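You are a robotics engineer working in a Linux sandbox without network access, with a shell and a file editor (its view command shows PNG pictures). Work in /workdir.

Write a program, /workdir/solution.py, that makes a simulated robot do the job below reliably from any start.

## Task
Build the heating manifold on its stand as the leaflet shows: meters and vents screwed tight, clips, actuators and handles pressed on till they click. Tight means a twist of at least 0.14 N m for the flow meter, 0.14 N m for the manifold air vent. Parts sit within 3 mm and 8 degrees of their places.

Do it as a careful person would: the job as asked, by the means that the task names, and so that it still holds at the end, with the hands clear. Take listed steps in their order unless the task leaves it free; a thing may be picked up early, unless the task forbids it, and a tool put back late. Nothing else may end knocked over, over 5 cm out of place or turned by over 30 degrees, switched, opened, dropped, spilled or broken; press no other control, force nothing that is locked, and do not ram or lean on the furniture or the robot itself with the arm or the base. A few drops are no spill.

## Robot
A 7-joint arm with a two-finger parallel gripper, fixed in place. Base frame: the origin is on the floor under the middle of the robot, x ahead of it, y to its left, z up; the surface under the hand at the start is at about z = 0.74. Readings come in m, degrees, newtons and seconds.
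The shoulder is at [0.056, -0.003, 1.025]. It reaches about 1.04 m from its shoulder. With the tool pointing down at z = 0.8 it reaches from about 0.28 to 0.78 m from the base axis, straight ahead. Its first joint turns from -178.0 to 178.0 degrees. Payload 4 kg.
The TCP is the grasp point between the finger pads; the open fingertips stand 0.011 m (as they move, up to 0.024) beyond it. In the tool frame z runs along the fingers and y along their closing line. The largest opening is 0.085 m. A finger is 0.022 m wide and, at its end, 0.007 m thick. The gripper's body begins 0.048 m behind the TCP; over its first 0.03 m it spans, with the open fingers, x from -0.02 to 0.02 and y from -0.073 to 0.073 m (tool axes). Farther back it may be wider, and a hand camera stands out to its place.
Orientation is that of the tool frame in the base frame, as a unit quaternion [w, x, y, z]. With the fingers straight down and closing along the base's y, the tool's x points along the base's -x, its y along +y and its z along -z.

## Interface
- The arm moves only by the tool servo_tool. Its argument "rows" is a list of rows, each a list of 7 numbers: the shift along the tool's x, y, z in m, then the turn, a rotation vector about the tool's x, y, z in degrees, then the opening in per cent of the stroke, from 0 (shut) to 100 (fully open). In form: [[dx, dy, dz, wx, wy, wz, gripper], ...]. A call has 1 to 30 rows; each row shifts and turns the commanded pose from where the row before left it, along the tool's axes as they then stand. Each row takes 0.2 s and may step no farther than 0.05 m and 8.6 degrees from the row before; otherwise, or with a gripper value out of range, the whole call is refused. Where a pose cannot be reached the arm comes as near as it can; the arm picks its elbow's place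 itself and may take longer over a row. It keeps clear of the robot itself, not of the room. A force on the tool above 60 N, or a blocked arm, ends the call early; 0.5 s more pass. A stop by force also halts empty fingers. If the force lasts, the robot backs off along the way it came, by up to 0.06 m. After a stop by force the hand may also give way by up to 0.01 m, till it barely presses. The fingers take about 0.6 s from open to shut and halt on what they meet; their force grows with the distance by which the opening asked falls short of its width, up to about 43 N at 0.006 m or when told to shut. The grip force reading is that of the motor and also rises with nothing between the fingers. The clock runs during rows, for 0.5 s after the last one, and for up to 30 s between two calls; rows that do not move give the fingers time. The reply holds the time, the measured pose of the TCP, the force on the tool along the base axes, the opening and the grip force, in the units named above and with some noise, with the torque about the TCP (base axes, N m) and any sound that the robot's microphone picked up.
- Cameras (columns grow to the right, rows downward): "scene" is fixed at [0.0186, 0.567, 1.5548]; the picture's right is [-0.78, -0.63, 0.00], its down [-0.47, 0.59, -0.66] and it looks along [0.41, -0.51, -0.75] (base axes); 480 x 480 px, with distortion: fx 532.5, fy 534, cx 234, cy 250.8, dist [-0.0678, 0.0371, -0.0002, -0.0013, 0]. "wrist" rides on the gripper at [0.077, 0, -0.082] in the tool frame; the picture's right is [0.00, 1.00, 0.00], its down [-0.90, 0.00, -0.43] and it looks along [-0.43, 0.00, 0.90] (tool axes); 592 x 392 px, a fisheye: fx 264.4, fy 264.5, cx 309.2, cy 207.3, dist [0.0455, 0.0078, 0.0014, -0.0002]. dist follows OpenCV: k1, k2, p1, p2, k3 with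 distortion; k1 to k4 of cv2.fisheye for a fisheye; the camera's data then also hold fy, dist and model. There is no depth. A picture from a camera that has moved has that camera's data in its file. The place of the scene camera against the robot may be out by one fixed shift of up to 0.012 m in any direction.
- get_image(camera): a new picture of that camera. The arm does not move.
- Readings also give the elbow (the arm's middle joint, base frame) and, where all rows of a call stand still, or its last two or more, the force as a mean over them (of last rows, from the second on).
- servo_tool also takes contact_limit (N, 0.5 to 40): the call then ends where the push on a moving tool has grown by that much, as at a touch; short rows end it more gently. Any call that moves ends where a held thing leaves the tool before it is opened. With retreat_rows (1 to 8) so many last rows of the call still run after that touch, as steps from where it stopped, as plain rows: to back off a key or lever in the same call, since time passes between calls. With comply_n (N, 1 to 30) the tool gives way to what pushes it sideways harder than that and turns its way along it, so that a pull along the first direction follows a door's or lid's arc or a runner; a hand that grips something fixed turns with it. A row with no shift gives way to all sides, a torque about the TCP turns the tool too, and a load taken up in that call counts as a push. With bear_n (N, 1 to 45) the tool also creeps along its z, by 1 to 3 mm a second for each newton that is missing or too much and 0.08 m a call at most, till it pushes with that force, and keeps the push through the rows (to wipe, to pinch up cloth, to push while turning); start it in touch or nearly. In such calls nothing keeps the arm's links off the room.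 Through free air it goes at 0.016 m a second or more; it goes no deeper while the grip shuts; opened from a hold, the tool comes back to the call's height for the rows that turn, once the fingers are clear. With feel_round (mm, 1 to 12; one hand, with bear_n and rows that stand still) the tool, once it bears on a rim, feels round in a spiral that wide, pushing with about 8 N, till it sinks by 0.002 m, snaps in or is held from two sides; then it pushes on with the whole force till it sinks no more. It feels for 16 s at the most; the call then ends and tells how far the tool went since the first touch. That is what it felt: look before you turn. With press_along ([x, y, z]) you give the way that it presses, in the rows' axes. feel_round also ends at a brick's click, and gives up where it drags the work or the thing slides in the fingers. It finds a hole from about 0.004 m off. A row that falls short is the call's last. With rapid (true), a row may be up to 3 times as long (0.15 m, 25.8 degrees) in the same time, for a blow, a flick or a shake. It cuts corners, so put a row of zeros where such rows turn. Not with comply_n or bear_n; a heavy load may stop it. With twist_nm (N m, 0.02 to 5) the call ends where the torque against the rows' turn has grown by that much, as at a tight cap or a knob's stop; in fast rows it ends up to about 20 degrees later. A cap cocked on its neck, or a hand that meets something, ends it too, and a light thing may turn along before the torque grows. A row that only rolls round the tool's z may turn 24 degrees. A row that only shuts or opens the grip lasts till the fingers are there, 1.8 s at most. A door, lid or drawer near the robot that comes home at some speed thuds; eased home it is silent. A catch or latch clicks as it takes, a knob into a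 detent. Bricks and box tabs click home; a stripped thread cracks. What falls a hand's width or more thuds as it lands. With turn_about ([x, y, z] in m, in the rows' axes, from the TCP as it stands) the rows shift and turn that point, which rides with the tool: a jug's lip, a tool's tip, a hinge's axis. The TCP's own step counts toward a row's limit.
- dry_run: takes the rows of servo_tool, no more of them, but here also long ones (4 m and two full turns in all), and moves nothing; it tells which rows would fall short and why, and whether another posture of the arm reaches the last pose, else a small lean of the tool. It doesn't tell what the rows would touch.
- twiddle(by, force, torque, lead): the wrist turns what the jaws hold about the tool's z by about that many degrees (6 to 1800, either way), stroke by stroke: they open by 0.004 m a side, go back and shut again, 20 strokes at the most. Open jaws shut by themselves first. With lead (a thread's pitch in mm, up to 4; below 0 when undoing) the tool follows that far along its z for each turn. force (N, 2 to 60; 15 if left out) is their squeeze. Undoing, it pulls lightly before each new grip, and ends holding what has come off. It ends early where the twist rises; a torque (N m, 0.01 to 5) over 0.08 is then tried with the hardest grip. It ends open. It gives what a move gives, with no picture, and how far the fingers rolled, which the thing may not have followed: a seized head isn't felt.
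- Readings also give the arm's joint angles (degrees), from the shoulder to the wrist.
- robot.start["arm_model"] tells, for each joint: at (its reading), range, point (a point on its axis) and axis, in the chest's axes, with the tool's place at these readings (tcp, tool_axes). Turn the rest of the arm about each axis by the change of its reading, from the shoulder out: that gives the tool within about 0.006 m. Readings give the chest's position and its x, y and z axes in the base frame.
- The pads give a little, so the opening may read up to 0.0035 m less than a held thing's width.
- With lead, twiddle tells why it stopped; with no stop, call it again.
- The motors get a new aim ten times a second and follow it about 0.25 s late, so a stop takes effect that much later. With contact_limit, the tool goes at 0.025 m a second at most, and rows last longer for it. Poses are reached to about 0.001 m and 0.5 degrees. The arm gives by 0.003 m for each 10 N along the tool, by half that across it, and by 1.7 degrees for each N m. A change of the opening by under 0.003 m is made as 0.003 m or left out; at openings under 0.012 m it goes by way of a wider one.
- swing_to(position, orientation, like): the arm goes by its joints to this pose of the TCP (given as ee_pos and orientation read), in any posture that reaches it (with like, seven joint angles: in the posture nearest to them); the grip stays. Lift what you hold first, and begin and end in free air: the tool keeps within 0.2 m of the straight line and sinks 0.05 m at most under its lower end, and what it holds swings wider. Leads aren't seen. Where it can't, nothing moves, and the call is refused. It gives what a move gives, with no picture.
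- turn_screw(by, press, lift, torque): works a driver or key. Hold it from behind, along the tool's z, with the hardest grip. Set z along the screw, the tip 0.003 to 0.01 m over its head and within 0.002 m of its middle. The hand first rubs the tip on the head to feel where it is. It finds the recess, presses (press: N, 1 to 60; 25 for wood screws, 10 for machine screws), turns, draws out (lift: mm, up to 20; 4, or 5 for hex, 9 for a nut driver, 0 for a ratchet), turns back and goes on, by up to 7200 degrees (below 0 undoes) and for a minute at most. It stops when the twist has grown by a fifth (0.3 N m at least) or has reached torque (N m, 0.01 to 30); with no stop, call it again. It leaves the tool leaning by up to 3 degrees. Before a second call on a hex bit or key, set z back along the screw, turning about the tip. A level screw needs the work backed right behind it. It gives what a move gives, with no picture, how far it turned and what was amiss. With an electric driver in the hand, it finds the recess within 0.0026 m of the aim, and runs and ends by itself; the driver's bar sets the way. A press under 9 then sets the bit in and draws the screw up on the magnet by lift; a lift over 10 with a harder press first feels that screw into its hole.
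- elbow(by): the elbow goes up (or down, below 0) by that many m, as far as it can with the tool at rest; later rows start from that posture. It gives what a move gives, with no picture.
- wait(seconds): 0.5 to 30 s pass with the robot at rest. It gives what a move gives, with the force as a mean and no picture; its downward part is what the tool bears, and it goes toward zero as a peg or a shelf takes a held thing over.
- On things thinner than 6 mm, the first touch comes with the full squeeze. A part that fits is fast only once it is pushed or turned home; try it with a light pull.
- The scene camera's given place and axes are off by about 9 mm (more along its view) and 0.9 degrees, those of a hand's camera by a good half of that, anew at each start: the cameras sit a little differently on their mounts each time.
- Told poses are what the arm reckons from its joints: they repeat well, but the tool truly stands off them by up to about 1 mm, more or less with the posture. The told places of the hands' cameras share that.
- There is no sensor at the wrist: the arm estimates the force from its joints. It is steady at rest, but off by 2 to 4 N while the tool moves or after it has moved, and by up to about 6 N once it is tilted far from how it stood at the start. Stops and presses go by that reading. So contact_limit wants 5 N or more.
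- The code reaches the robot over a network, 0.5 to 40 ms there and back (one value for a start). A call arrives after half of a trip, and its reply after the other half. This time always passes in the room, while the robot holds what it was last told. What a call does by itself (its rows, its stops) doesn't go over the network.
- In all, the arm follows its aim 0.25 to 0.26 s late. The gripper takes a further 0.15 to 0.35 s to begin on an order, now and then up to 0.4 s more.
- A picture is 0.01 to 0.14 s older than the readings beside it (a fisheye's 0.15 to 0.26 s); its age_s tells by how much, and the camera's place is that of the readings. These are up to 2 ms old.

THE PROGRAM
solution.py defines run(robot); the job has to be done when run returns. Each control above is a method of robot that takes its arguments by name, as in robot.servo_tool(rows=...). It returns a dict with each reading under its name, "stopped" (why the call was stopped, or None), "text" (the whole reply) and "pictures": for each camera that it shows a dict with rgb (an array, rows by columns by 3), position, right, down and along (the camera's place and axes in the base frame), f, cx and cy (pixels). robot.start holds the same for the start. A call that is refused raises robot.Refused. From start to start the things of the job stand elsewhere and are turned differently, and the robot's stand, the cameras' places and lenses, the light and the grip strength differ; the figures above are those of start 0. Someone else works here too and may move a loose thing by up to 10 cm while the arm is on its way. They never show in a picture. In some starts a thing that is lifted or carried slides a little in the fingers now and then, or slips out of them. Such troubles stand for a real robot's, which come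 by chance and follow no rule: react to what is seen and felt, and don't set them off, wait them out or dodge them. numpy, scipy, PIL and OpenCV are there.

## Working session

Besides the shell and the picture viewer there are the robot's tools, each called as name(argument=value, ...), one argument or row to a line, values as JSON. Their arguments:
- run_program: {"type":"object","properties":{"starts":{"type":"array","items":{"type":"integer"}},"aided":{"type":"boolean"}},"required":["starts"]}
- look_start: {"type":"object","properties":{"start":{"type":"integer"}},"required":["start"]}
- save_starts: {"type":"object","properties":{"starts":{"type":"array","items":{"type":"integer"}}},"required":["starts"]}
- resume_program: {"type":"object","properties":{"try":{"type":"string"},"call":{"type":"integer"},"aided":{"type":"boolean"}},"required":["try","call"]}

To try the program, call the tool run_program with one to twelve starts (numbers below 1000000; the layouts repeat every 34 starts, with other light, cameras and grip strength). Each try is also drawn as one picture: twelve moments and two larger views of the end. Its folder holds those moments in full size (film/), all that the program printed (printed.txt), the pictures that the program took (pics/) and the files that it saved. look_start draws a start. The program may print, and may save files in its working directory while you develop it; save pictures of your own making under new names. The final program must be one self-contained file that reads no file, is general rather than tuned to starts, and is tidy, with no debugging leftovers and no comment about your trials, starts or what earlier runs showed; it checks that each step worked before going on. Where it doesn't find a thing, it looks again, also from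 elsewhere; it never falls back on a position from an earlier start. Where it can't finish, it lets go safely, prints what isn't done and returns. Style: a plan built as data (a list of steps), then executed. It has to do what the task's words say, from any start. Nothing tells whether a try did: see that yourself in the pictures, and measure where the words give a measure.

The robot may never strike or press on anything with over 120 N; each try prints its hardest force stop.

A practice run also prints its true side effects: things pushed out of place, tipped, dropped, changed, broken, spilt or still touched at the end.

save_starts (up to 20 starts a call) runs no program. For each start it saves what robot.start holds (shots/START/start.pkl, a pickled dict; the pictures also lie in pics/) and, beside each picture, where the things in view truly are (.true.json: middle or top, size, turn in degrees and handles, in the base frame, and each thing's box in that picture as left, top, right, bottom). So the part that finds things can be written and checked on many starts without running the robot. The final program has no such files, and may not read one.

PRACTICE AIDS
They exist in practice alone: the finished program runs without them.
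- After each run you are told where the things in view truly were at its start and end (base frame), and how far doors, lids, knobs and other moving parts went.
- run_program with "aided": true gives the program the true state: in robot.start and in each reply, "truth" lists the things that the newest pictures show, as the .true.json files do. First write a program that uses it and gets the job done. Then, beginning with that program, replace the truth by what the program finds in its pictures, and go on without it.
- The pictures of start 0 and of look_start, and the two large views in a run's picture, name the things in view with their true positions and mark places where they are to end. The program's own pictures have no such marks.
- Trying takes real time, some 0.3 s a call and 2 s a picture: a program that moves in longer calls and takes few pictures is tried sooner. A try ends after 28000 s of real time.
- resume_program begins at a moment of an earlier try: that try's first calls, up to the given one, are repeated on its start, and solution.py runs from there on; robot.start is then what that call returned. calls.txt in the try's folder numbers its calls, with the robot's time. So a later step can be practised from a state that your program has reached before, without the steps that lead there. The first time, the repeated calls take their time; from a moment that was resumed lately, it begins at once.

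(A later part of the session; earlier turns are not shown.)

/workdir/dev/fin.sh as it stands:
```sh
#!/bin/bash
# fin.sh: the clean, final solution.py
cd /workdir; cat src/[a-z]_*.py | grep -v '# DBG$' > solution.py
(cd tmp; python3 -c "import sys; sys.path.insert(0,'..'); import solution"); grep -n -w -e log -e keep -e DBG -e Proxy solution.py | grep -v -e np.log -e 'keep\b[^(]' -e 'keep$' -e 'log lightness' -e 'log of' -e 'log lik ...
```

```bash
cd /workdir && cat src/h_hand.py
```

```text
# ---------------------------------------------------------------- picking up and setting down

TIGHT = 0.2                             # N m
GENTLY, SLACK = 3 * MM, 8               # how far under its width a small part is gripped; the least force of a grip (N)


class Stuck(Setback):
    """A part stays where it is under a light pull."""


class Load:
    """What the fingers hold, with its pose H in the tool frame. Where its edges showed as it was gripped tells how it slides."""

    def __init__(self, thing, width, H, view, bodies):
        self.thing, self.width, shape = thing, width, thing.kind.shape
        others = [*bodies, *((fingers, view.tool) for fingers in finger_shapes(round(view.width / MM)))]
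        if lean_of(view.tool) < 15:
            H = self.as_seen(H, view, lambda _: others)
        points, pixels, normals, change, _ = outline(shape, view.tool @ H, view, others, 1.5)
        offsets, scores = edge_profiles(view, pixels, normals, 0 * change, 2.5)
        plain = scores[:, 0] > 0.15
        self.points, self.normals = apply(inverse(view.tool @ H), points[plain]), normals[plain]
        self.H, self.bias, self.down = H, normals[plain] * offsets[plain, :1], -view.tool[2, :3]

    def as_seen(self, H, view, others):
        """H, or where the picture plainly shows the thing to stand along the pads."""
        def tried(offset, play):
            T = view.tool @ at(offset) @ H
            return fit(self.thing.kind.shape, T, [view], (play, 0.35, 0, 0, 0, 0), others, (5, 3), view.tool[:3, :3])

        T, support = max((tried(offset, 0.35) for offset in (0, -3, 3, -6, 6)), key=lambda result: result[1])
        log('  grip', self.thing.kind.name, round(tried(0, 0)[1], 2), round(support, 2), round((inverse(view.tool) @ T - H)[0, 3] / MM, 1)) if support > tried(0, 0)[1] + 0.1 else 0  # DBG
        return shift((inverse(view.tool) @ T - H)[0, 3]) @ H if support > tried(0, 0)[1] + 0.2 else H

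    def traced(self, view, H, play):
        """The pose near H in which the edges show again, and the share of them that do. play: how unsure H is."""
        pads, gone = Z * fingertip(self.width) * 0.7, np.zeros(3)
        stiffness = len(self.points) / 40 / (play * np.array([MM, MM, np.radians(2)])) ** 2
        for reach in (5, 3):
            points = apply(view.tool @ H, self.points)
            pixels = view.project(points)
            gain = np.stack([((view.project(points + e * 1e-4) - pixels) * self.normals).sum(1) / 1e-4 for e in view.tool[:3, :3].T], 1)
            J = np.c_[gain[:, 0], gain[:, 2], np.cross(apply(H, self.points) - pads, gain)[:, 1]]
            profiles = edge_profiles(view, pixels + self.bias, self.normals, np.zeros((len(points), 3)), reach)
            x, support = agree(J, *profiles, stiffness, -gone, reach / 2)
            H, gone = nudged(H, np.array([x[0], 0, x[1], 0, x[2], 0]), pads), gone + x
        return H, float(support.mean())

    @property
    def dangles(self):
        """Whether it is a bar held by a port, which swings far under its own weight."""
        return self.thing.kind in BARS.values() and abs(self.H[1, 0]) > 0.9

    def swung(self, view):
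        """The pose that shows best among all swings about the pads."""
        hand, pads = [(shape, view.tool) for shape in hand_in_view(round(view.width / MM))], apply(self.H, Z * 25 * MM)
        starts = [view.tool @ nudged(self.H, np.r_[0, 0, 0, Y * np.radians(swing)], pads) for swing in range(-72, 73, 6)]
        fits = [fit(self.thing.kind.shape, T, [view], (1.5, 0.3, 1.5, 0.3, 2, 0.3), lambda _: hand, (6, 3), view.tool[:3, :3]) for T in starts]
        log('  swung', [round(f[1], 2) for f in fits])  # DBG
        return inverse(view.tool) @ max(fits, key=lambda result: result[1])[0]

    def follow(self, view):
        """Bring the pose up to date, if the picture plainly shows that the load has slid down or turned."""
        if self.dangles and self.traced(view, self.H, 0.1)[1] < 0.4:
            self.H = self.swung(view)
            return
        if len(self.points) < 20:
            return
        pads, down = Z * fingertip(self.width) * 0.7, -view.tool[2, :3]
        slides = [unit(way * (1, 0, 1)) * MM * length for way in (down, self.down) for length in (0, 2.5, 5, 7.5, 10)]
        before, best = self.H, self.traced(view, self.H, 0.1)[1] + 0.05
        still = best - 0.05  # DBG
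        for slide, swing in itertools.product(np.unique(np.round(slides, 4), axis=0), (0, -8, 8, -16, 16)):
            H, support = self.traced(view, nudged(before, np.r_[slide, Y * np.radians(swing)], pads), 0.7)
            support -= 0.006 * (np.linalg.norm(slide) / MM + abs(swing))
            if support > best:
                self.H, best = H, support
        self.down = down
        kind = self.thing.kind  # DBG
        log('  inhand', kind.name, len(self.points), round(still, 2), *([] if self.H is before else ['SLID', round(best, 2), np.round((apply(self.H @ inverse(before), pads) - pads) / MM, 1), np.round(Rotation.from_matrix((self.H @ inverse(before))[:3, :3]).as_rotvec(degrees=True)[1], 1)]))  # DBG
        keep('inhand', kind.name, before, self.H, self.width)  # DBG


class Hand:
    def __init__(self, arm, scene):
        self.arm, self.scene, self.load = arm, scene, None

    def reach_round(self, thing, grasp):
        """Bring the open fingers round a thing, after a last look at it."""
        arm, scene = self.arm, self.scene
        arm.travel(scene.terrain(), shift(z=HOVER) @ thing.T @ grasp.G, grasp.joints)
        arm.jaws(grasp.opening)
        now = scene.rejudged(thing, [scene.study(scene.view())])
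        moved = np.linalg.norm(apply(now.T, grasp.G[:3, 3]) - apply(thing.T, grasp.G[:3, 3]))
        log('  hover', thing.kind.name, round(now.sure, 2), round(now.seen, 2), np.round((now.centre - thing.centre) / MM, 1), round(angle(now.T[:3, 0], thing.T[:3, 0]), 1))  # DBG
        if now.sure < GONE / 2 and now.seen > 0.3 and thing.on_bench or now.sure > GONE and moved > 6 * MM:
            raise Setback(f"the {thing.kind.name} is not where it was")
        if now.sure > GONE:
            thing.T = now.T
        goal = thing.T @ grasp.G
        arm.settle(shift(z=0.03) @ goal)
        if arm.lower(0.03) and arm.tool[2, 3] > goal[2, 3] + 3 * MM:
            raise Setback("the fingers meet something")
        arm.hold()

    def grip(self, opening):
        """Close the fingers to an opening, and all the way if they are slack there."""
        self.arm.jaws(opening)
        self.arm.hold(2)
        if opening and self.arm.squeeze < SLACK:
            self.grip(0)

    def pick(self, thing, grasp):
        arm, small = self.arm, thing.kind in SMALL_PARTS
        self.reach_round(thing, grasp)
        x, _, z = (inverse(arm.tool) @ thing.T @ grasp.G)[:3, 3]
        self.grip(grasp.width - GENTLY if small and thing.on_bench else 0)
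        if not -5 * MM < arm.width - grasp.width < 3 * MM:
            if arm.width < 3 * MM:
                self.scene.missed(thing)
            arm.jaws(grasp.opening)
            raise Setback(f"the fingers did not close well on the {thing.kind.name}")
        self.load = Load(thing, grasp.width, shift(x, 0, z) @ inverse(grasp.G), self.scene.view(), self.scene.bodies(thing))
        keep('grip', thing.kind.name, self.load.H, self.scene.mount)  # DBG
        arm.load = apply(self.load.H, thing.kind.shape.skin(10))
        self.scene.forget(thing)
        self.draw_up(0.015, *((6, 0.7 * MM) if small and not thing.on_bench else (20, 5 * MM)))
        arm.rise(0.04)
        self.check_load()
        if self.load.dangles:
            self.look_at_load()

    def draw_up(self, height, pull, step):
        """Lift the load, but leave it where it is if that takes more than a pull."""
        thing, T = self.load.thing, self.arm.tool @ self.load.H
        if self.arm.move(shift(z=height) @ self.arm.aim, step, contact_limit=pull) and not self.slipped():
            self.let_go(T)
            raise Stuck(f"the {thing.kind.name} is stuck")
        self.check_load()

    def slipped(self):
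        if self.arm.opening and self.arm.squeeze < SLACK:
            self.grip(self.arm.opening)
        return self.arm.width < self.load.width - 7 * MM

    def check_load(self):
        if self.slipped():
            raise Setback(f"the {self.load.thing.kind.name} has slipped out")

    def look_at_load(self):
        """See how the load sits between the fingers now. Returns the view."""
        view = self.scene.view()
        self.check_load()
        self.load.follow(view)
        self.arm.load = apply(self.load.H, self.load.thing.kind.shape.skin(10))
        return view

    def carry(self, T, joints, height):
        """Take the load to a height over a pose. Returns a view from there."""
        self.arm.travel(self.scene.terrain(), shift(z=height + 0.01) @ T @ inverse(self.load.H), joints)
        return self.look_at_load()

    def lower_to(self, T, height, beyond):
        """Lower the load from a height over a pose till it bears, or that far beyond. Returns how far over the pose it stays."""
        goal = T @ inverse(self.load.H)
        width = self.load.width
        if np.isinf(self.scene.terrain().strain((shift(z=3 * MM) @ goal)[None], width, width + PLAY)[0][0]):
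            raise Setback("the hand has no room there, as it now holds the part")
        self.arm.settle(shift(z=height) @ goal)
        touched = self.arm.lower(height + beyond)
        self.arm.hold(3)
        self.check_load()
        log('  set', self.load.thing.kind.name, touched, np.round((self.arm.tool - goal)[:3, 3] / MM, 1), self.arm.force, self.arm.heard)  # DBG
        return self.arm.tool[2, 3] - goal[2, 3]

    def let_go(self, T):
        """Leave the load in a pose, and lift the hand off it."""
        thing = self.load.thing
        self.arm.jaws(self.load.width + PLAY * 1.4)
        self.arm.hold(2)
        thing.T, self.load, self.arm.load = T, None, NO_LOAD
        self.scene.things.append(thing)
        self.arm.rise(0.06, 0.012)

    def put_down(self, T, joints):
        self.carry(T, joints, 0.025)
        if self.lower_to(T, 0.02, 0.012) > 8 * MM:
            raise Setback("something is in the way on the bench")
        self.let_go(T)

    def shift_thing(self, thing, move):
        self.pick(thing, move.grasp)
        self.put_down(move.T, move.joints)
        thing.tries = 0

    def shove(self, thing, shove):
        """Slide a thing over the bench."""
        arm = self.arm
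        arm.jaws(0)
        self.scene.mishaps.append(shove.first)
        arm.travel(self.scene.terrain(), shift(z=HOVER) @ shove.first, shove.joints)
        arm.jaws(shove.opening)
        arm.settle(shift(z=0.025) @ shove.first)
        if not arm.lower(0.025) or arm.tool[2, 3] < shove.first[2, 3] + 2 * MM:
            trail, entry = [arm.aim], (shove.at_part - shove.first)[:3, 3]
            if not (entry.any() and arm.move(pose(entry) @ arm.aim, 0.004, contact_limit=8)):
                trail = (self.drag if shove.opening else self.push)(thing, shove, trail)
            for stop in reversed(trail):
                arm.move(shift(z=MM) @ stop, 0.006, contact_limit=12)
        arm.rise(0.06, 0.01)

    def push(self, thing, shove, trail):
        """Push a thing along with the shut fingertips. Returns the poses by which these came, to go back by."""
        arm, start, skin = self.arm, self.arm.aim, apply(thing.T, thing.kind.shape.skin(4))
        leads = np.outer(np.arange(40) * MM, unit(shove.way))
        lead = leads[(finger_shapes(0)[0].outside(apply(inverse(shove.at_part), skin - leads[:, None])).min(1) < 0).argmax()]
        arm.move(pose(lead + shove.way + Z * MM) @ start, 0.004, contact_limit=12)
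        thing.T = pose((arm.tool - start)[:3, 3] * (1, 1, 0) - lead) @ thing.T
        return trail + [start]

    def drag(self, thing, shove, trail):
        """Pinch a thing, draw it along and let go. Returns the poses to go back by: none, unless the pinch was empty."""
        arm, start = self.arm, self.arm.aim
        self.grip(0)
        if arm.width > 2 * MM:
            self.grip(max(arm.width - 2 * MM, 0))
            with contextlib.suppress(Setback):
                arm.move(pose(shove.way + Z * MM) @ start, 0.004, contact_limit=12)
            thing.T, trail = pose((arm.tool - start)[:3, 3] * (1, 1, 0)) @ thing.T, []
        arm.jaws(shove.opening)
        arm.hold(2)
        return trail

    def feel_in(self):
        """Let the load feel round for its hole. Returns how far it sank."""
        arm, before = self.arm, self.arm.tool[2, 3]
        arm.hold(10, bear_n=8, feel_round=3, press_along=(-arm.tool[2, :3]).tolist())
        arm.aim = arm.tool
        arm.hold(2)
        return before - arm.tool[2, 3]

    def slide_down(self, T):
        """Let go of a ring that is cocked on its tube and push it to a pose with the fingertips. Returns whether it is there."""
        arm, gap = self.arm, 19 * MM
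        self.let_go(T)
        goal = pose(apply(T, Z * (RING_HEIGHT * MM + fingertip(gap))), arm.tool[:3, :3])
        arm.settle(shift(z=0.05) @ goal)
        arm.jaws(gap)
        there = arm.lower(0.056) and abs(arm.tool[2, 3] - goal[2, 3]) < 3 * MM
        log('  slid', there, np.round((arm.tool - goal)[:3, 3] / MM, 1))  # DBG
        arm.rise(0.06, 0.012)
        return there

    def bear_down(self, thing):
        """Press on a part with the shut fingertips, harder and harder, till it clicks. Returns whether they met it."""
        arm, rolls = self.arm, (90, 270) if thing.kind in HANDLES.values() else (0, 90, 180, 270)
        top = apply(thing.T, Z * (1 - thing.kind.shape.cast(Z, -Z[None])[0][0])) + Z * fingertip(0)
        tools = np.array([pose(top) @ turn(Z, heading(thing.T[:3, 0]) + roll) @ DOWN for roll in rolls])
        cost, joints = self.scene.terrain(thing).strain(shift(z=3 * MM) @ tools, 0, 0)
        k = (cost + np.abs(joints - arm.joints).sum(1) / 400).argmin()
        if np.isinf(cost[k]):
            raise Setback(f"no room to press the {thing.kind.name}")
        arm.jaws(0)
        arm.travel(self.scene.terrain(), shift(z=0.025) @ tools[k], joints[k])
        arm.settle(shift(z=0.015) @ tools[k])
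        arm.lower(0.021, 6)
        met = arm.tool[2, 3] > tools[k, 2, 3] - 4 * MM
        log('  touch', thing.kind.name, np.round((arm.tool - tools[k])[:3, 3] / MM, 1))  # DBG
        for force in range(15, 46, 6):
            if met and "snap" not in arm.heard and "pop" not in arm.heard:
                arm.hold(8, bear_n=force)
        log('  press', thing.kind.name, np.round((arm.tool - tools[k])[:3, 3] / MM, 1), arm.force, arm.heard)  # DBG
        arm.rise(0.06)
        return met

    def press(self, thing):
        """Press a part on. A click after a pop may be that of another part, and does not count."""
        if not self.bear_down(thing):
            self.scene.forget(thing)
            raise Setback(f"the {thing.kind.name} is not on its seat")
        if "snap" not in self.arm.heard or "pop" in self.arm.heard:
            raise Setback(f"the {thing.kind.name} does not click")

    def screw(self, thing):
        """Turn a part in from above till the twist tells that it is tight."""
        arm, terrain = self.arm, self.scene.terrain(thing)
        ways = grasps(thing, terrain, lean=0)
        tight = [np.isinf(terrain.strain(np.array([thing.T @ at(z=-5) @ way.G @ turn(Z, roll) for roll in (-45, -20, 20, 45)]),
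                                         way.width, way.width + 0.01)[0]).sum() for way in ways]
        if not ways:
            raise Setback(f"no room to turn the {thing.kind.name}")
        way = ways[np.argmin(tight)]
        self.reach_round(thing, way)
        z = arm.tool[2, 3]  # DBG
        for _ in range(4):
            stopped = arm.order(arm.robot.twiddle, by=1080, force=15, torque=TIGHT, lead=1.5)["stopped"]
            if stopped:
                break
        log('  screw', thing.kind.name, min(tight), stopped, round((arm.tool[2, 3] - z) / MM, 1), arm.heard)  # DBG
        arm.aim = arm.tool
        arm.jaws(way.width + PLAY * 1.4)
        arm.hold(2)
        arm.rise(0.06, 0.012)
        if "torque asked" not in (stopped or ""):
            raise Setback(f"the {thing.kind.name} does not get tight")

    def lay_down(self):
        """Leave the load on a free spot of the bench, in whichever rest the present grip allows."""
        scene, load = self.scene, self.load
        self.look_at_load()
        held = [Grasp(inverse(load.H), load.width, 0, joints=self.arm.joints)]
        moves_by_drop = (move_aside(load.thing, at(z=drop) @ scene.stand.T, scene.terrain(), held) for drop in (0, 3, 7, 15))
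        move = next(filter(None, moves_by_drop), None)
        if move is None:
            raise Setback(f"no place to lay the {load.thing.kind.name} down")
        self.put_down(move.T, move.joints)

    def back_off(self):
        self.arm.aim = self.arm.tool
        if self.arm.tool[2, 3] < self.scene.terrain().under(self.arm.tool[:3, 3], 44) + 0.07:
            self.arm.rise(0.05, 0.01)

    def stand_clear(self):
        self.scene.look_at(self.scene.stand.centre, 0.4)

    def recover(self, seats):
        """After a setback: rise clear, lay down what the fingers still hold, or look for it, also on the seats."""
        arm, scene = self.arm, self.scene
        for _ in range(3):
            if not (self.load and self.slipped()):
                scene.mishaps += [arm.bound_for, arm.tool]
            self.back_off()
            if self.load and not self.slipped():
                with contextlib.suppress(*TROUBLES):
                    self.lay_down()
            if not self.load:
                return
            if self.slipped():
                break
        else:
            arm.lower(arm.tool[2, 3] - BENCH)
            if not self.slipped():
                return self.let_go(arm.tool @ self.load.H)
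            self.back_off()
        kind, self.load, arm.load = self.load.thing.kind, None, NO_LOAD
        scene.search_for(kind, np.r_[arm.tool[:2, 3], BENCH], seats)
```

```bash
cd /workdir && cat dev/ends.py; ls -lt tmp/*.png | head -3; dev/fin.sh
```

```text
"""ends.py PREFIX: sheet of the last wrist pictures of a batch (tmp/m.png) + press/screw summary"""
import sys,glob,re,os
import numpy as np, cv2
from PIL import Image, ImageDraw
R=sorted(glob.glob('/workdir/runs/'+sys.argv[1]+'*'),key=lambda r:int(r.split('start')[1]))
tiles=[]
for r in R:
    P=sorted(glob.glob(r+'/pics/*wrist*.png'),key=lambda p:int(re.findall(r'\d+',os.path.basename(p))[0]))
    im=Image.open(r+'/film.png').convert('RGB').crop((720,600,1200,900))
    ImageDraw.Draw(im).text((4,4),os.path.basename(r),fill=(255,255,255)); tiles.append(im)
    if os.path.exists(r+'/log.txt'):
        L=open(r+'/log.txt').read().split('\n')
        pr=[l for l in L if l.startswith('  press')]; sc=[l for l in L if l.startswith('  screw')]
        print(os.path.basename(r),'press',len(pr),sum('snap' in l for l in pr),[float(re.findall(r'\[ *(\S+) +(\S+) +(\S+?) *\]',l)[0][2]) for l in pr],'screw',[re.findall(r' (-?\d+\.\d) ',l+' ')[-1] for l in sc],sum('torque asked' in l for l in sc),'heard',set(re.findall(r'heard: ([a-z ,]+)',' '.join(L))))
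n=3; W,H=tiles[0].size; S=Image.new('RGB',(W*n,H*((len(tiles)+n-1)//n)))
for i,t in enumerate(tiles): S.paste(t,(i%n*W,i//n*H))
S.save('/workdir/tmp/m.png')
-rw-r--r-- 1 agent agent 2068160 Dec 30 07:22 tmp/m.png
-rw-r--r-- 1 agent agent  507575 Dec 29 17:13 tmp/m1.png
-rw-r--r-- 1 agent agent  607989 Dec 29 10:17 tmp/b.png
2370 solution.py
```

View /workdir/tmp/m.png

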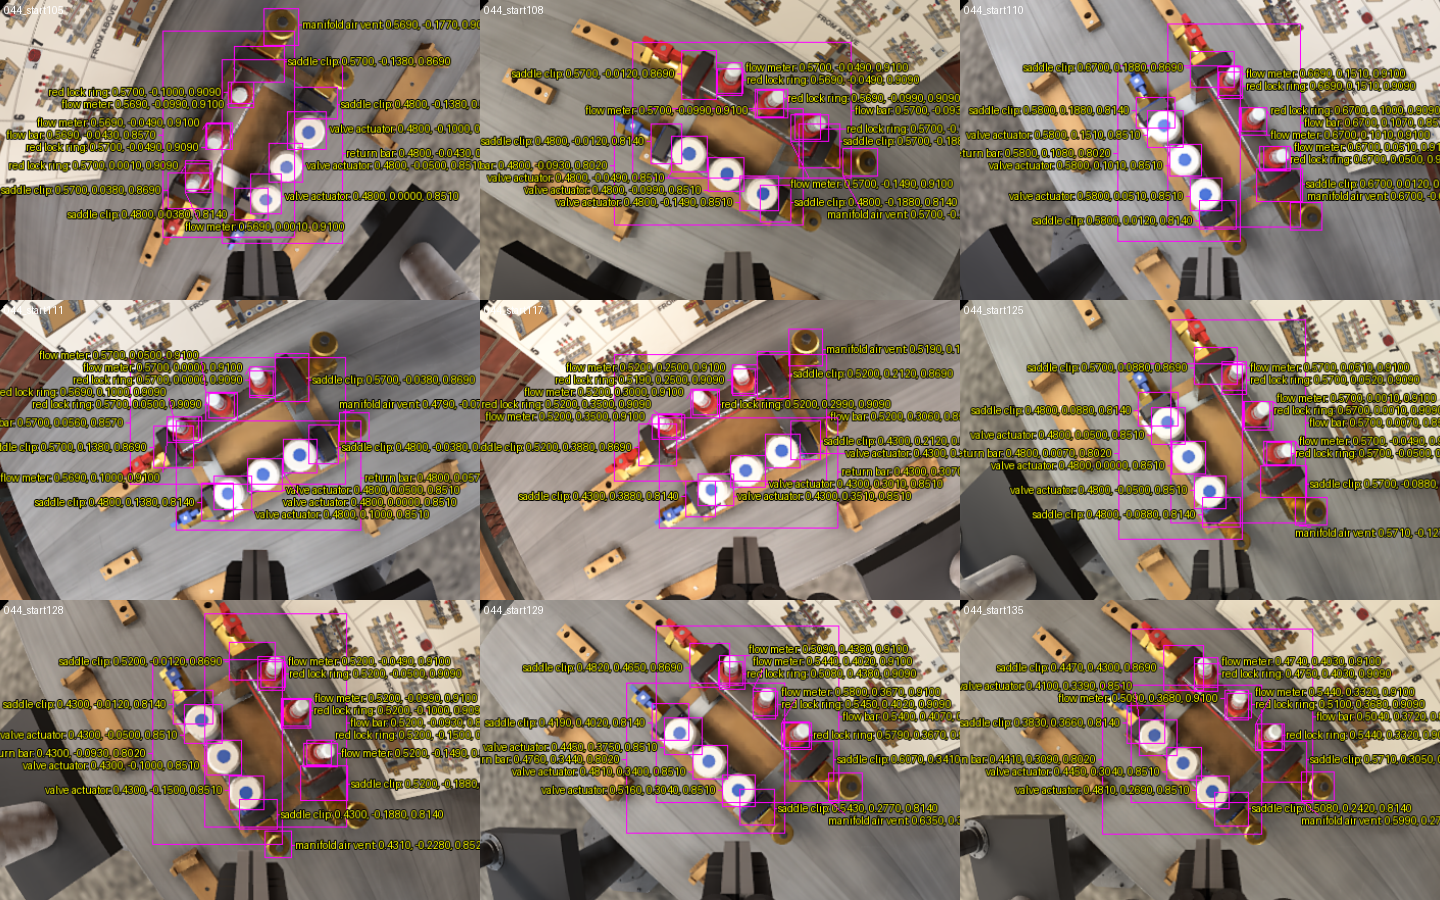

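```bash
cd /workdir && sed -n 1,575p solution.py
```

```text
import contextlib
import functools
import itertools
from dataclasses import dataclass

import cv2
import numpy as np
from scipy.spatial.transform import Rotation

MM = 0.001
X, Y, Z = np.eye(3)
BENCH = 0.74


# ---------------------------------------------------------------- poses

def unit(v):
    v = np.asarray(v, float)
    return v / (np.linalg.norm(v, axis=-1, keepdims=True) + 1e-12)


def pose(position=(0, 0, 0), axes=np.eye(3)):
    T = np.eye(4)
    T[:3, :3], T[:3, 3] = axes, position
    return T


def shift(x=0.0, y=0.0, z=0.0):
    return pose((x, y, z))


def at(x=0.0, y=0.0, z=0.0):
    """A shift given in mm."""
    return shift(x * MM, y * MM, z * MM)


def turn(axis, degrees):
    return pose(axes=Rotation.from_rotvec(unit(axis) * np.radians(degrees)).as_matrix())


def inverse(T):
    return pose(-T[:3, :3].T @ T[:3, 3], T[:3, :3].T)


def apply(T, points):
    return np.asarray(points) @ T[:3, :3].T + T[:3, 3]


def nudged(T, twist, about):
    """T shifted by twist[:3] and turned by twist[3:] (radians) about a point."""
    R = Rotation.from_rotvec(twist[3:]).as_matrix()
    return pose(about + twist[:3] - R @ about, R) @ T


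def angle(a, b):
    return float(np.degrees(np.arccos(np.clip(unit(a) @ unit(b), -1, 1))))


def heading(v):
    return float(np.degrees(np.arctan2(v[1], v[0])))


def wrap(degrees):
    return (degrees + 180) % 360 - 180


def ramp(x, low, high):
    return np.clip((x - low) / (high - low), 0, 1)


# ---------------------------------------------------------------- shapes

# How a material looks against the bench: two chroma values, (R-B)/sum and (R-G)/sum, and the log of its lightness;
# then the spread of its saturation, of its hue and of its lightness.
MATERIALS = {
    "bench": (0, 0, -0.06, 0.013, 0.005, 0.15),
    "steel": (0.02, 0.011, -0.22, 0.055, 0.009, 0.4),
    "white": (0.005, 0.002, 0.48, 0.02, 0.005, 0.27),
    "paper": (0.02, 0.005, 0.55, 0.025, 0.006, 0.28),
    "grey": (0.001, 0.003, -0.15, 0.018, 0.005, 0.34),
    "shade": (0.008, 0.004, -0.4, 0.018, 0.005, 0.22),
    "black": (0.011, 0.006, -0.85, 0.018, 0.005, 0.4),
    "wood": (0.18, 0.083, -0.04, 0.034, 0.007, 0.28),
    "brass": (0.23, 0.076, -0.3, 0.09, 0.014, 0.42),
    "red": (0.3, 0.285, -0.36, 0.14, 0.012, 0.27),
    "blue": (-0.23, -0.06, -0.28, 0.1, 0.012, 0.25),
    "hole": (0.22, 0.09, -0.85, 0.1, 0.014, 0.5),
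    "vague": (np.nan,) * 6,
}
MATERIAL_INDEX = {name: i for i, name in enumerate(MATERIALS)}
MATERIAL_LOOKS = np.array(list(MATERIALS.values()))
VAGUE, FLOOR = MATERIAL_INDEX["vague"], len(MATERIALS)


class Solid:
    """A convex prism or frustum, given in mm: an outline swept from low to high along an axis."""

    def __init__(self, material, outline, low, high, axis="z", taper=1.0):
        outline = np.array(outline, float)
        n, middle = len(outline), outline.mean(0)
        ends = [np.c_[outline, np.full(n, low)], np.c_[middle + (outline - middle) * taper, np.full(n, high)]]
        self.material = MATERIAL_INDEX[material]
        self.corners = v = np.vstack(ends)[:, {"x": [2, 0, 1], "y": [0, 2, 1], "z": [0, 1, 2]}[axis]] * MM
        i = np.arange(n)
        j = (i + 1) % n
        along = np.eye(3)["xyz".index(axis)]
        normals = unit(np.vstack([np.cross(v[j] - v[i], v[i + n] - v[i]), along, along]))
        anchors = v[np.r_[i, 0, n]]
        self.normals = normals * np.sign(((anchors - v.mean(0)) * normals).sum(1))[:, None]
        self.offsets = (self.normals * anchors).sum(1)
        self.edges = v[np.r_[np.c_[i, j], np.c_[i + n, j + n], np.c_[j, j + n]]]
        self.sides = self.normals[np.r_[np.c_[i, i * 0 + n], np.c_[i, i * 0 + n + 1], np.c_[i, j]]]
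        self.centre = v.mean(0)
        self.radius = np.linalg.norm(v - self.centre, axis=1).max()


def box(material, x, y, z):
    """Each extent is (low, high), or one number for a half width about zero."""
    (x0, x1), (y0, y1), (z0, z1) = [(-e, e) if np.isscalar(e) else sorted(e) for e in (x, y, z)]
    return Solid(material, [(x0, y0), (x1, y0), (x1, y1), (x0, y1)], z0, z1)


def rod(material, diameter, low, high, at=(0, 0), axis="z", sides=24, spin=0, taper=1.0):
    """A cylinder, or with six sides a hexagon whose diameter is across the flats."""
    flat = np.cos(np.pi / sides)
    radius = diameter / 2 / (flat if sides == 6 else (1 + flat) / 2)
    a = np.arange(sides) * 2 * np.pi / sides + np.radians(spin)
    return Solid(material, np.c_[np.cos(a), np.sin(a)] * radius + at, low, high, axis, taper)


class Shape:
    """A union of convex solids."""

    def __init__(self, solids):
        self.solids = solids
        self.corners = np.vstack([s.corners for s in solids])
        self.edges = np.vstack([s.edges for s in solids])
        self.sides = np.vstack([s.sides for s in solids])
        self.sharp = (self.sides[:, 0] * self.sides[:, 1]).sum(1) < 0.9
        self.centre = (self.corners.min(0) + self.corners.max(0)) / 2
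        self.radius = np.linalg.norm(self.corners - self.centre, axis=1).max()

    def outside(self, points):
        """How far each point is outside the shape, at least."""
        return np.min([(points @ s.normals.T - s.offsets).max(-1) for s in self.solids], 0)

    @functools.lru_cache(None)
    def skin(self, spacing_mm):
        """Points all over the surface, the sharp edges among them."""
        spacing, found = spacing_mm * MM, []
        for s in self.solids:
            found += [np.linspace(a, b, int(np.linalg.norm(b - a) / spacing) + 2) for a, b in s.edges]
        for s in self.solids:
            sides = [np.linspace(a, b, int((b - a) / spacing) + 2) for a, b in zip(s.corners.min(0), s.corners.max(0))]
            grid = np.stack(np.meshgrid(*sides), -1).reshape(-1, 3)
            height = grid @ s.normals.T - s.offsets
            near = (height.max(1) < 1e-6) & (height.max(1) > -spacing * 0.7)
            found.append(grid[near] - s.normals[height[near].argmax(1)] * height[near].max(1, keepdims=True))
        points = np.vstack(found)
        points = points[self.outside(points) > -0.5 * MM]
        return points[np.unique(np.floor(points / spacing * 1.4 + 0.01), axis=0, return_index=True)[1]]

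    def facets(self):
        """Points spread evenly over the surface, with normals and materials; rare materials have longer normals."""
        rng, found = np.random.default_rng(0), []
        for way in unit(np.array([v for v in itertools.product((-1, 0, 1), repeat=3) if any(v)])):
            origin = self.centre + way * self.radius * 30
            across = np.linalg.svd(way[None])[2][1:]
            rays = unit(self.centre + rng.uniform(-1, 1, (600, 2)) @ across * self.radius - origin)
            depth, material, normal = self.cast(origin, rays)
            k = np.isfinite(depth) & (material != VAGUE)
            found.append(np.c_[origin + rays[k] * depth[k, None], normal[k], material[k]])
        found = rng.permutation(np.vstack(found))[:6000]
        chosen, far = [], np.full(len(found), np.inf)
        for _ in range(int(150 + 1500 * self.radius)):
            chosen.append(found[far.argmax()])
            far = np.minimum(far, np.linalg.norm((found - chosen[-1])[:, :6] * np.repeat([1, 2 * MM], 3), axis=1))
        chosen = np.array(chosen, np.float32)
        material = chosen[:, 6].astype(int)
        weight = np.float32(np.maximum(np.bincount(material) / len(chosen), 0.06)[material, None] ** -0.5)
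        return chosen[:, :3], chosen[:, 3:6] * weight * 4 / weight.sum(), material

    def ridges(self):
        """Points spread along the outer edges: places, directions, the normals on both sides, and sharpness."""
        length = np.linalg.norm(self.edges[:, 1] - self.edges[:, 0], axis=1)
        length *= np.concatenate([np.full(len(s.edges), s.material != VAGUE) for s in self.solids])
        marks = (np.arange(900) + 0.5) / 900 * length.sum()
        k = np.searchsorted(np.cumsum(length), marks)
        along = self.edges[k, 1] - self.edges[k, 0]
        points = self.edges[k, 1] - along * ((np.cumsum(length)[k] - marks) / length[k])[:, None]
        outer = np.all([self.outside(points + (self.sides[k, i] - 0.3 * self.sides[k, 1 - i]) * 0.5 * MM) > 0 for i in (0, 1)], 0)
        keep = np.nonzero(outer)[0]
        keep = keep[::int(self.sharp[k[keep]].sum() / (120 + 1000 * self.radius)) + 1]
        return np.float32(points[keep]), np.float32(unit(along[keep])), np.float32(self.sides[k[keep]]), self.sharp[k[keep]]

    def cast(self, origin, rays):
        """Distance along each unit ray to the first solid (inf: none), its material and its normal there."""
        depth, material, normal = np.full(len(rays), np.inf), np.zeros(len(rays), int), np.zeros_like(rays)
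        for s in self.solids:
            to = s.centre - origin
            k = np.nonzero(to @ to - np.maximum(rays @ to, 0) ** 2 < s.radius ** 2)[0]
            if len(k):
                slope = rays[k] @ s.normals.T + 1e-12
                t = (s.offsets - s.normals @ origin) / slope
                entries = np.where(slope < 0, t, 0)
                enter = entries.max(1)
                first = (enter < np.where(slope > 0, t, np.inf).min(1)) & (enter < depth[k])
                k = k[first]
                depth[k], material[k], normal[k] = enter[first], s.material, s.normals[entries[first].argmax(1)]
        return depth, material, normal


# ---------------------------------------------------------------- the things of the job (mm, z up when fitted)

SADDLE_X, BAR_Y, BAR_Z = 88, {"red": 45, "blue": -45}, {"red": 122, "blue": 67}
PORTS_X, VENT_X, STEM_X, PORT_Z = (-50, 0, 50), 128, -132, 28
RING_HEIGHT = 13.7


def stand_shape():
    solids = [box("wood", 124.4, 84.4, (0, 10))]
    for x in (-SADDLE_X, SADDLE_X):
        solids.append(box("steel", (x - 14.7, x + 14.7), 79.5, (10, 12)))
        for colour, y in BAR_Y.items():
            seat = BAR_Z[colour] - 16
            solids.append(box("steel", (x - 7.7, x + 7.7), (y - 26, y + 26), (10, seat)))
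            solids.append(box(colour, (x - 7.9, x + 7.9), (y - 26.2, y + 26.2), (seat - 18.8, seat - 8.5)))
            solids += [box("vague", (x - 8, x + 8), (y + k * 15.5, y + k * 22), (seat, seat + 24)) for k in (1, -1)]
    return Shape(solids)


def bar_shape(colour):
    solids = [box("steel", (-100, 101), 15.6, 15.6), box(colour, 70, 15.8, (-6.3, 3.7)), box("brass", (101, 145), 14.2, 14.2),
              rod("brass", 31, -149, -112, axis="x"), rod("brass", 17.8, 0, 23, (STEM_X, 0)),
              box("brass", (STEM_X - 4, STEM_X + 4), 2.7, (23, 33))]
    solids += [rod("brass", 32, x, x + 11, axis="x", sides=6, spin=30) for x in (-159, -111)]
    solids += [box(colour, (x - 1.2, x + 1.2), 19.6, (-18, 18.9)) for x in (-98, -78, 78, 98)]
    solids += [outlet for x in PORTS_X for outlet in (rod("brass", 23, -26, -15, (x, 0), sides=6), rod("brass", 20.5, -40, -26, (x, 0)))]
    for x in PORTS_X + (VENT_X,):
        if colour == "red" or x == VENT_X:
            solids += [rod("brass", 24.3, 0, PORT_Z, (x, 0)), rod("hole", 12.5, 20, PORT_Z + 0.05, (x, 0))]
        else:
            solids += [rod("brass", 31.5, 0, 19.7, (x, 0)), rod("grey", 23.4, 0, PORT_Z, (x, 0))]
    return Shape(solids)


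def cradle_shape():
    blocks = [box("wood", (k * 81.3, k * 95), 24.4, (0, 30.5)) for k in (1, -1)]
    lugs = [box("wood", (k * 81.3, k * 95), (j * 18, j * 24.4), (0, 38)) for k in (1, -1) for j in (1, -1)]
    return Shape([box("wood", 99, 24.4, (0, 5.5))] + blocks + lugs)


def holder_shape(holes):
    return Shape([box("wood", holes[-1] + 25.8, 14.1, (0, 16))] + [rod("hole", 13.7, 1, 16.05, (x, 0)) for x in holes])


def leaflet_shape():
    return Shape([Solid("paper", [(0, 0), (2, 0), (147, 267), (145, 267)], -210, 210, "x")])


def leaflet_room():
    """What the leaflet, its prop and its foot take up."""
    sheet, prop = [(-6, 0), (12, 0), (165, 275), (143, 275)], [(0, 0), (220, 0), (165, 275), (150, 275)]
    return Shape([Solid("vague", sheet, -215, 215, "x"), Solid("vague", prop, -170, 170, "x"), box("vague", 212, (0, 205), (0, 2))])


def clip_shape():
    bridge = [(-25.5, 28.3), (25.5, 28.3), (25.5, 33), (22.5, 36), (-22.5, 36), (-25.5, 33)]
    legs = [[(k * 25.5, 0), (k * 25.5, 28.3), (k * 21.5, 28.3), (k * 21.5, 5), (k * 24.5, 0)] for k in (1, -1)]
    pad = Solid("black", [(-6, 26), (6, 26), (8, 28.3), (-8, 28.3)], -21.5, 21.5, "x")
    return Shape([pad] + [Solid("black", side, -8, 8, "y") for side in [bridge] + legs])


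def handle_shape(colour):
    wings = [[(k * 9, 3), (k * 14, 3), (k * 25, 12), (k * 25, 21), (k * 13, 21), (k * 9, 16)] for k in (1, -1)]
    return Shape([box(colour, 9, 7.6, (0, 16))] + [Solid(colour, wing, -3, 3, "y") for wing in wings])


def meter_shape():
    return Shape([rod("brass", 11.2, 0, 12), rod("brass", 23.8, 12, 24, sides=6), rod("white", 14.4, 24, 62),
                  rod("white", 14.4, 62, 64, taper=0.7), rod("red", 14.6, 40, 45)])


def ring_shape():
    return Shape([rod("red", 24.7, 0, RING_HEIGHT), rod("vague", 17, -0.05, RING_HEIGHT + 0.05)])


def vent_shape():
    return Shape([rod("brass", 11.3, 0, 12), rod("brass", 22, 12, 18), rod("brass", 24.5, 18, 20, taper=1.16),
                  rod("brass", 28.4, 20, 49), rod("brass", 28.4, 49, 51.5, taper=0.82), rod("black", 9, 51.5, 58)])


def actuator_shape():
    return Shape([rod("grey", 40, 0, 11.5, sides=32), rod("white", 40.1, 11.5, 47, sides=32),
                  rod("white", 40.1, 47, 50, sides=32, taper=0.85), rod("blue", 15, 49, 50.1), rod("vague", 25, -0.05, 1)])


UPRIGHT, LYING, UPSIDE_DOWN = np.eye(4), turn(X, 90), turn(X, 180)


@dataclass(eq=False)
class Kind:
    name: str
    shape: Shape
    colours: tuple = ()                 # the materials by which it catches the eye
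    plain: float = 1                    # how plainly it shows in a clear picture
    count: int = 1
    spins: int = 1                      # in how many turns about its z it is the same
    rests: tuple = (UPRIGHT,)           # the ways in which it lies on a level top, the handiest first
    grips: tuple = ()                   # closing axis, grip point (mm) and width (mm), the surest first

    @property
    def stands(self):
        return self.rests[0] is UPRIGHT

    def resting(self, rest, place, yaw=0.0):
        """Its pose with its middle over a place on a level top."""
        corners = apply(rest, self.shape.corners)
        return pose(place) @ turn(Z, yaw) @ pose(-np.r_[apply(rest, self.shape.centre)[:2], corners[:, 2].min()]) @ rest


def across(width, heights, axis=X):
    return tuple((axis, (0, 0, z), width) for z in heights)


BENCH_TOP = Shape([box("bench", 640, (-270, 415), 20)])
STAND = Kind("stand", stand_shape(), ("wood",), 0.5)
LEAFLET = Kind("leaflet", leaflet_shape(), ("paper",), 0.4)
LEAFLET_ROOM = Kind("leaflet", leaflet_room())
CRADLE = Kind("cradle", cradle_shape(), ("wood",), 0.4, 2, 2)
HOLES = (-60, 0, 60), (-30, 30)
HOLDERS = [Kind("holder", holder_shape(holes), ("wood",), 2.4, 1, 2) for holes in HOLES]
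BARS = {colour: Kind(name, bar_shape(colour), (colour, "brass"), plain, 1, 1, (UPRIGHT, LYING, turn(X, -90)),
                     tuple((Y, (x - 12, 0, 2), 32) for x in (0, -8, 8, -16, 16, -26, 26)) + across(68, [-6], Z) + across(24, ports))
        for colour, name, plain, ports in (("blue", "return bar", 0.45, [27, 28.5]), ("red", "flow bar", 0.8, [23, 24.5]))}
BAR_ENDS = Shape([solid for solid in BARS["red"].shape.solids if abs(solid.centre[0]) > 0.1])
HANDLES = {colour: Kind(colour + " handle", handle_shape(colour), (colour,), 1.6, 1, 2,
                        (UPRIGHT, LYING, turn(X, 132.6), UPSIDE_DOWN), across(50, [16]) + across(15.5, [9], Y) + across(50, [13])) for colour in BARS}
CLIP = Kind("saddle clip", clip_shape(), ("black",), 1.0, 4, 2, (UPRIGHT, LYING, UPSIDE_DOWN, turn(Y, 90)),
            across(51, [27, 21]) + across(16, [31, 34.5], Y) + across(10, [31], Z) + across(51, [15]))
METER = Kind("flow meter", meter_shape(), ("brass", "white"), 0.65, 3, 24, (turn(X, 97), turn(X, 84), UPRIGHT),
             across(14.4, [40, 46, 52]) + across(64, [32], Z) + across(26, [18]))
RING = Kind("lock ring", ring_shape(), ("red",), 2.5, 3, 24, (UPRIGHT, LYING), across(25, [7]) + across(14, [7], Z) + across(25, [11.5]))
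VENT = Kind("air vent", vent_shape(), ("brass",), 1.1, 2, 24, (LYING, UPRIGHT),
            across(28.4, [36, 42, 30]) + across(58, [29], Z))
ACTUATOR = Kind("actuator", actuator_shape(), ("white",), 1.0, 3, 24, (UPRIGHT, LYING, UPSIDE_DOWN),
                across(40, [30, 37, 23]) + across(50, [25], Z))
SOCKETS = {(part, holder): [at(x, 0, 4) for x in holes] for part, holder, holes in zip((METER, VENT), HOLDERS, HOLES)}
FITTINGS = [HOLDERS[0], CRADLE, HOLDERS[1]]
SMALL_PARTS = [ACTUATOR, VENT, METER, *HANDLES.values(), RING, CLIP]


@dataclass(eq=False)
class Thing:
    kind: Kind
    T: np.ndarray
    sure: float = 1
    seen: float = 1
    loose: bool = True
    tries: int = 0                      # how often it has been tried since it was last moved

    @property
    def body(self):
        return self.kind.shape, self.T

    @property
    def centre(self):
        return apply(self.T, self.kind.shape.centre)

    @property
    def on_bench(self):
        return self.centre[2] < BENCH + 0.055


# ---------------------------------------------------------------- pictures

def chroma(rgb):
    total = rgb.sum(-1) + 30.0
    return np.stack([(rgb[..., 0] - rgb[..., 2]) / total, (rgb[..., 0] - rgb[..., 1]) / total], -1)


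CAMERA = pose((0.077, 0, -0.082), np.c_[Y, unit((-0.9024, 0, -0.4308)), unit((-0.4308, 0, 0.9024))])


class View:
    """A picture of the hand's camera, taken with the TCP at a given place and the fingers at a given width."""

    def __init__(self, picture, tcp, width, mount):
        self.rgb = picture["rgb"]
        self.focal = np.array([picture["f"], picture["fy"]])
        self.middle, self.lens = np.array([picture["cx"], picture["cy"]]), picture["dist"]
        axes = Rotation.from_matrix(np.array([picture["right"], picture["down"], picture["along"]]).T).as_matrix()
        self.tool, self.width = pose(tcp, axes @ CAMERA[:3, :3].T), width
        self.set_mount(mount)

    def set_mount(self, mount):
        """mount: the camera's true pose in the tool frame."""
        self.T = self.tool @ mount
        self.eye = self.T[:3, 3]

    def spread(self, r2):
        k = self.lens
        return 1 + r2 * (k[0] + r2 * (k[1] + r2 * (k[2] + r2 * k[3])))

    def project(self, points):
        eye, axes, focal, middle = (a.astype(points.dtype) for a in (self.eye, self.T[:3, :3], self.focal, self.middle))
        c = (points - eye) @ axes
        r = np.hypot(c[..., 0], c[..., 1]) + 1e-12
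        t = np.arctan2(r, c[..., 2])
        return c[..., :2] * (t * self.spread(t * t) / r)[..., None] * focal + middle

    def rays(self, pixels):
        xy = (pixels - self.middle) / self.focal
        t = r = np.linalg.norm(xy, axis=-1, keepdims=True) + 1e-12
        for _ in range(8):
            t = r / self.spread(t * t)
        return np.concatenate([xy / r * np.sin(t), np.cos(t)], -1) @ self.T[:3, :3].T

    def shows(self, pixels, margin=2):
        inside = ((pixels > margin) & (pixels < np.array(self.rgb.shape[1::-1]) - 1 - margin)).all(-1)
        return inside & (np.linalg.norm((pixels - self.middle) / self.focal, axis=-1) < 1.1)


def sample(image, pixels):
    flat = np.ascontiguousarray(pixels, np.float32).reshape(-1, 2)
    count = len(flat)
    flat = np.resize(flat, (count // 1024 + 1, 1024, 2))
    values = cv2.remap(image, flat, None, cv2.INTER_LINEAR, borderMode=cv2.BORDER_REPLICATE)
    return values.reshape((-1,) + image.shape[2:])[:count].reshape(pixels.shape[:-1] + image.shape[2:])


def first_hits(view, rays, bodies):
    """Depth, material, surface normal and index of the first of the bodies (shape, pose) that each ray meets."""
    depth, material, which = np.full(len(rays), np.inf), np.zeros(len(rays), int), np.full(len(rays), -1)
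    facet = np.zeros_like(rays)
    for i, (shape, T) in enumerate(bodies):
        to = apply(T, shape.centre) - view.eye
        k = np.nonzero(to @ to - np.maximum(rays @ to, 0) ** 2 < shape.radius ** 2)[0]
        if len(k):
            d, m, n = shape.cast(apply(inverse(T), view.eye), rays[k] @ T[:3, :3])
            nearer = d < depth[k]
            k = k[nearer]
            depth[k], material[k], facet[k], which[k] = d[nearer], m[nearer], n[nearer] @ T[:3, :3].T, i
    return depth, material, facet, which


# ---------------------------------------------------------------- fitting shapes to the edges in pictures

STEP = 0.5


def outline(shape, T, view, others=(), spacing=2.5):
    """Visible points on the shape's edges: places, pixels, normals, and how the look changes across them."""
    eye = apply(inverse(T), view.eye)
    facing = np.einsum("esk,ek->es", shape.sides, eye - shape.edges.mean(1)) > 0
    rim = np.nonzero(facing[:, 0] != facing[:, 1])[0]
    chosen = np.r_[rim, np.nonzero(facing.all(1) & shape.sharp)[0]]
    ends = apply(T, shape.edges[chosen])
    length = np.linalg.norm(np.diff(view.project(ends), axis=1)[:, 0], axis=1).clip(1e-6, 600)
    total = np.cumsum(length)
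    marks = np.arange(spacing / 2, total[-1], spacing)
    k = np.searchsorted(total, marks)
    along = ends[k, 1] - ends[k, 0]
    points = ends[k, 1] - along * ((total[k] - marks) / length[k])[:, None]
    pixels = view.project(points)
    normals = unit(view.project(points + unit(along) * 1e-4) - pixels)[:, ::-1] * [1, -1]
    keep = view.shows(pixels, 4)
    points, pixels, normals, edge = points[keep], pixels[keep], normals[keep], chosen[k][keep]
    rays = view.rays(np.vstack([pixels + 0.4 * normals, pixels - 0.4 * normals]))
    depth, material, facet, which = (np.stack(np.split(a, 2)) for a in first_hits(view, rays, [(shape, T), *others]))
    distance = np.linalg.norm(points - view.eye, axis=1)
    looks = MATERIAL_LOOKS[material]
    change = (looks[0] - looks[1])[:, :3]
    change[:, 2] *= np.abs(change[:, 2]) > np.hypot(*looks[..., 5])
    coloured = np.hypot(change[:, 0], change[:, 1]) > 0.13
    keep = (depth > distance * 0.975).all(0) & ((depth < distance * 1.04) & (which == 0)).any(0)
    rise = (facet[0] * facet[1]).sum(1) < 0.9
    keep &= ~np.isnan(change[:, 0]) & (coloured | (change[:, 2] != 0) | rise)
    change[coloured, 2], change[~coloured, :2] = 0, 0
    return points[keep], pixels[keep], normals[keep], unit(np.nan_to_num(change[keep])), edge[keep]


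def edge_profiles(view, pixels, normals, change, reach):
    """How well the expected edge shows at each half pixel along the normals; only the peaks are kept."""
    half = int(reach / STEP)
    steps = np.arange(-half - 6, half + 7) * STEP
    line = pixels[:, None] + steps[:, None] * normals[:, None]
    across = normals[:, None, ::-1] * [1, -1]
    rgb = sample(np.float32(view.rgb), np.array([line - across, line, line + across])).mean(0)

    def at(k):
        return rgb[:, 6 + k:len(steps) - 6 + k]

    slope = (at(1) + at(2) - at(-1) - at(-2)) / 2
    grey = slope.mean(-1)
    strength = np.sqrt(grey ** 2 + 3 * ((slope - grey[..., None]) ** 2).mean(-1))
    ahead, behind = (at(2) + at(3) + at(4)) / 3, (at(-2) + at(-3) + at(-4)) / 3
    tint = np.einsum("nkc,nc->nk", chroma(ahead) - chroma(behind), change[:, :2])
    light = np.log((ahead.sum(-1) + 30) / (behind.sum(-1) + 30)) * change[:, 2:]
    uncoloured = ~change[:, :2].any(1, keepdims=True)
    strength = strength * np.maximum(ramp(tint, 0.02, 0.14) + ramp(light, 0.02, 0.2), 0.5 * uncoloured)
    left, mid, right = strength[:, :-2], strength[:, 1:-1], strength[:, 2:]
    peak = (mid > left) & (mid >= right)
    offset = steps[7:-7] + STEP * np.where(peak, (right - left) / (2 * (2 * mid - left - right) + 1e-6), 0)
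    score = peak * mid ** 2 / (mid ** 2 + 12.0 ** 2) * np.sqrt(mid / (mid.max(1, keepdims=True) + 1e-6))
    best = np.argsort(-score, axis=1)[:, :4]
    return np.take_along_axis(offset, best, 1), np.take_along_axis(score, best, 1)


def observe(shape, T, view, others, reach):
    """Edge points, the pixels that each moves across its edge per metre, and where edges show near it."""
    points, pixels, normals, change, edge = outline(shape, T, view, others)
    gain = np.stack([((view.project(points + e * 1e-4) - pixels) * normals).sum(1) / 1e-4 for e in np.eye(3)], 1)
    return (points, gain, *edge_profiles(view, pixels, normals, change, reach), edge)


def agree(J, offsets, scores, stiffness, start, blur):
    """The parameters that bring most points onto edges, by annealed least squares; stiffness pulls them to start."""
    x = np.zeros(J.shape[1])
    for sigma in np.geomspace(blur, 0.6, 7):
        for _ in range(2):
            miss = offsets - (J @ x)[:, None]
            w = scores * np.exp(-0.5 * (miss / sigma) ** 2)
            w /= (w.sum(1, keepdims=True) + 0.2) * max(sigma, 1.0) ** 2
            H = J.T @ (J * w.sum(1)[:, None]) + np.diag(stiffness)
            x = x + np.linalg.solve(H, J.T @ (w * miss).sum(1) + stiffness * (start - x))
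    support = (scores * np.exp(-0.5 * ((offsets - (J @ x)[:, None]) / 0.9) ** 2)).max(1)
    return x, support


def fit(shape, T, views, sigma, others=lambda view: (), reaches=(6, 3), axes=np.eye(3)):
    """Refine a pose on the edges in the views. sigma: how unsure it is along (mm) and about (degrees) the axes.

    Returns the pose and the share of the outline that lies on edges."""
    stiffness = 1 / np.r_[np.array(sigma[:3]) * MM, np.radians(sigma[3:])].clip(1e-7) ** 2
    gone, support = np.zeros(6), np.zeros(1)
    for reach in reaches:
        centre = apply(T, shape.centre)
        points, gain, offsets, scores, _ = (np.concatenate(a) for a in zip(
            *[observe(shape, T, view, others(view), reach) for view in views]))
        if len(points) < 20:
            return T, 0.0
        J = np.c_[gain @ axes, np.cross(points - centre, gain) @ axes]
        x, support = agree(J, offsets, scores, stiffness, -gone, reach / 2)
        T, gone = nudged(T, np.r_[axes @ x[:3], axes @ x[3:]], centre), gone + x
    return T, float(support.mean())


def calibrate(things, views, mount):
    """Fit the camera's pose on the hand, together with the poses of things on the bench, to the edges in the views."""
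    sigma = np.r_[[8 * MM] * 3, [0.015] * 3, np.tile([0.02, 0.02, 1e-4, 1e-3, 1e-3, 0.1], len(things))]
    gone = np.zeros(len(sigma))
    for reach in (10, 8, 5, 3, 3):
        found = []
        for (k, thing), view in itertools.product(enumerate(things), views):
            others = [(shape, view.tool) for shape in hand_in_view(round(view.width / MM))]
            points, gain, offsets, scores, _ = observe(*thing.body, view, others, reach)
            J = np.zeros((len(points), len(sigma)))
            J[:, :6] = -np.c_[gain @ view.T[:3, :3], np.cross(points - view.eye, gain) @ view.T[:3, :3]]
            J[:, 6 + 6 * k:12 + 6 * k] = np.c_[gain, np.cross(points - thing.T[:3, 3], gain)]
            found.append((J, offsets, scores))
        x, support = agree(*(np.concatenate(a) for a in zip(*found)), 20 / sigma ** 2, -gone, reach / 2)
        mount, gone = mount @ nudged(np.eye(4), x[:6], np.zeros(3)), gone + x
        for k, thing in enumerate(things):
            thing.T = nudged(thing.T, x[6 + 6 * k:12 + 6 * k], thing.T[:3, 3])
        for view in views:
            view.set_mount(mount)
    return mount, float(support.mean())


# ---------------------------------------------------------------- the arm's postures

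SHOULDER, UPPER_ARM, FOREARM, WRIST_TO_TCP = np.array([0.06, 0, 1.0248]), 0.4208, 0.3144, 0.3095
```

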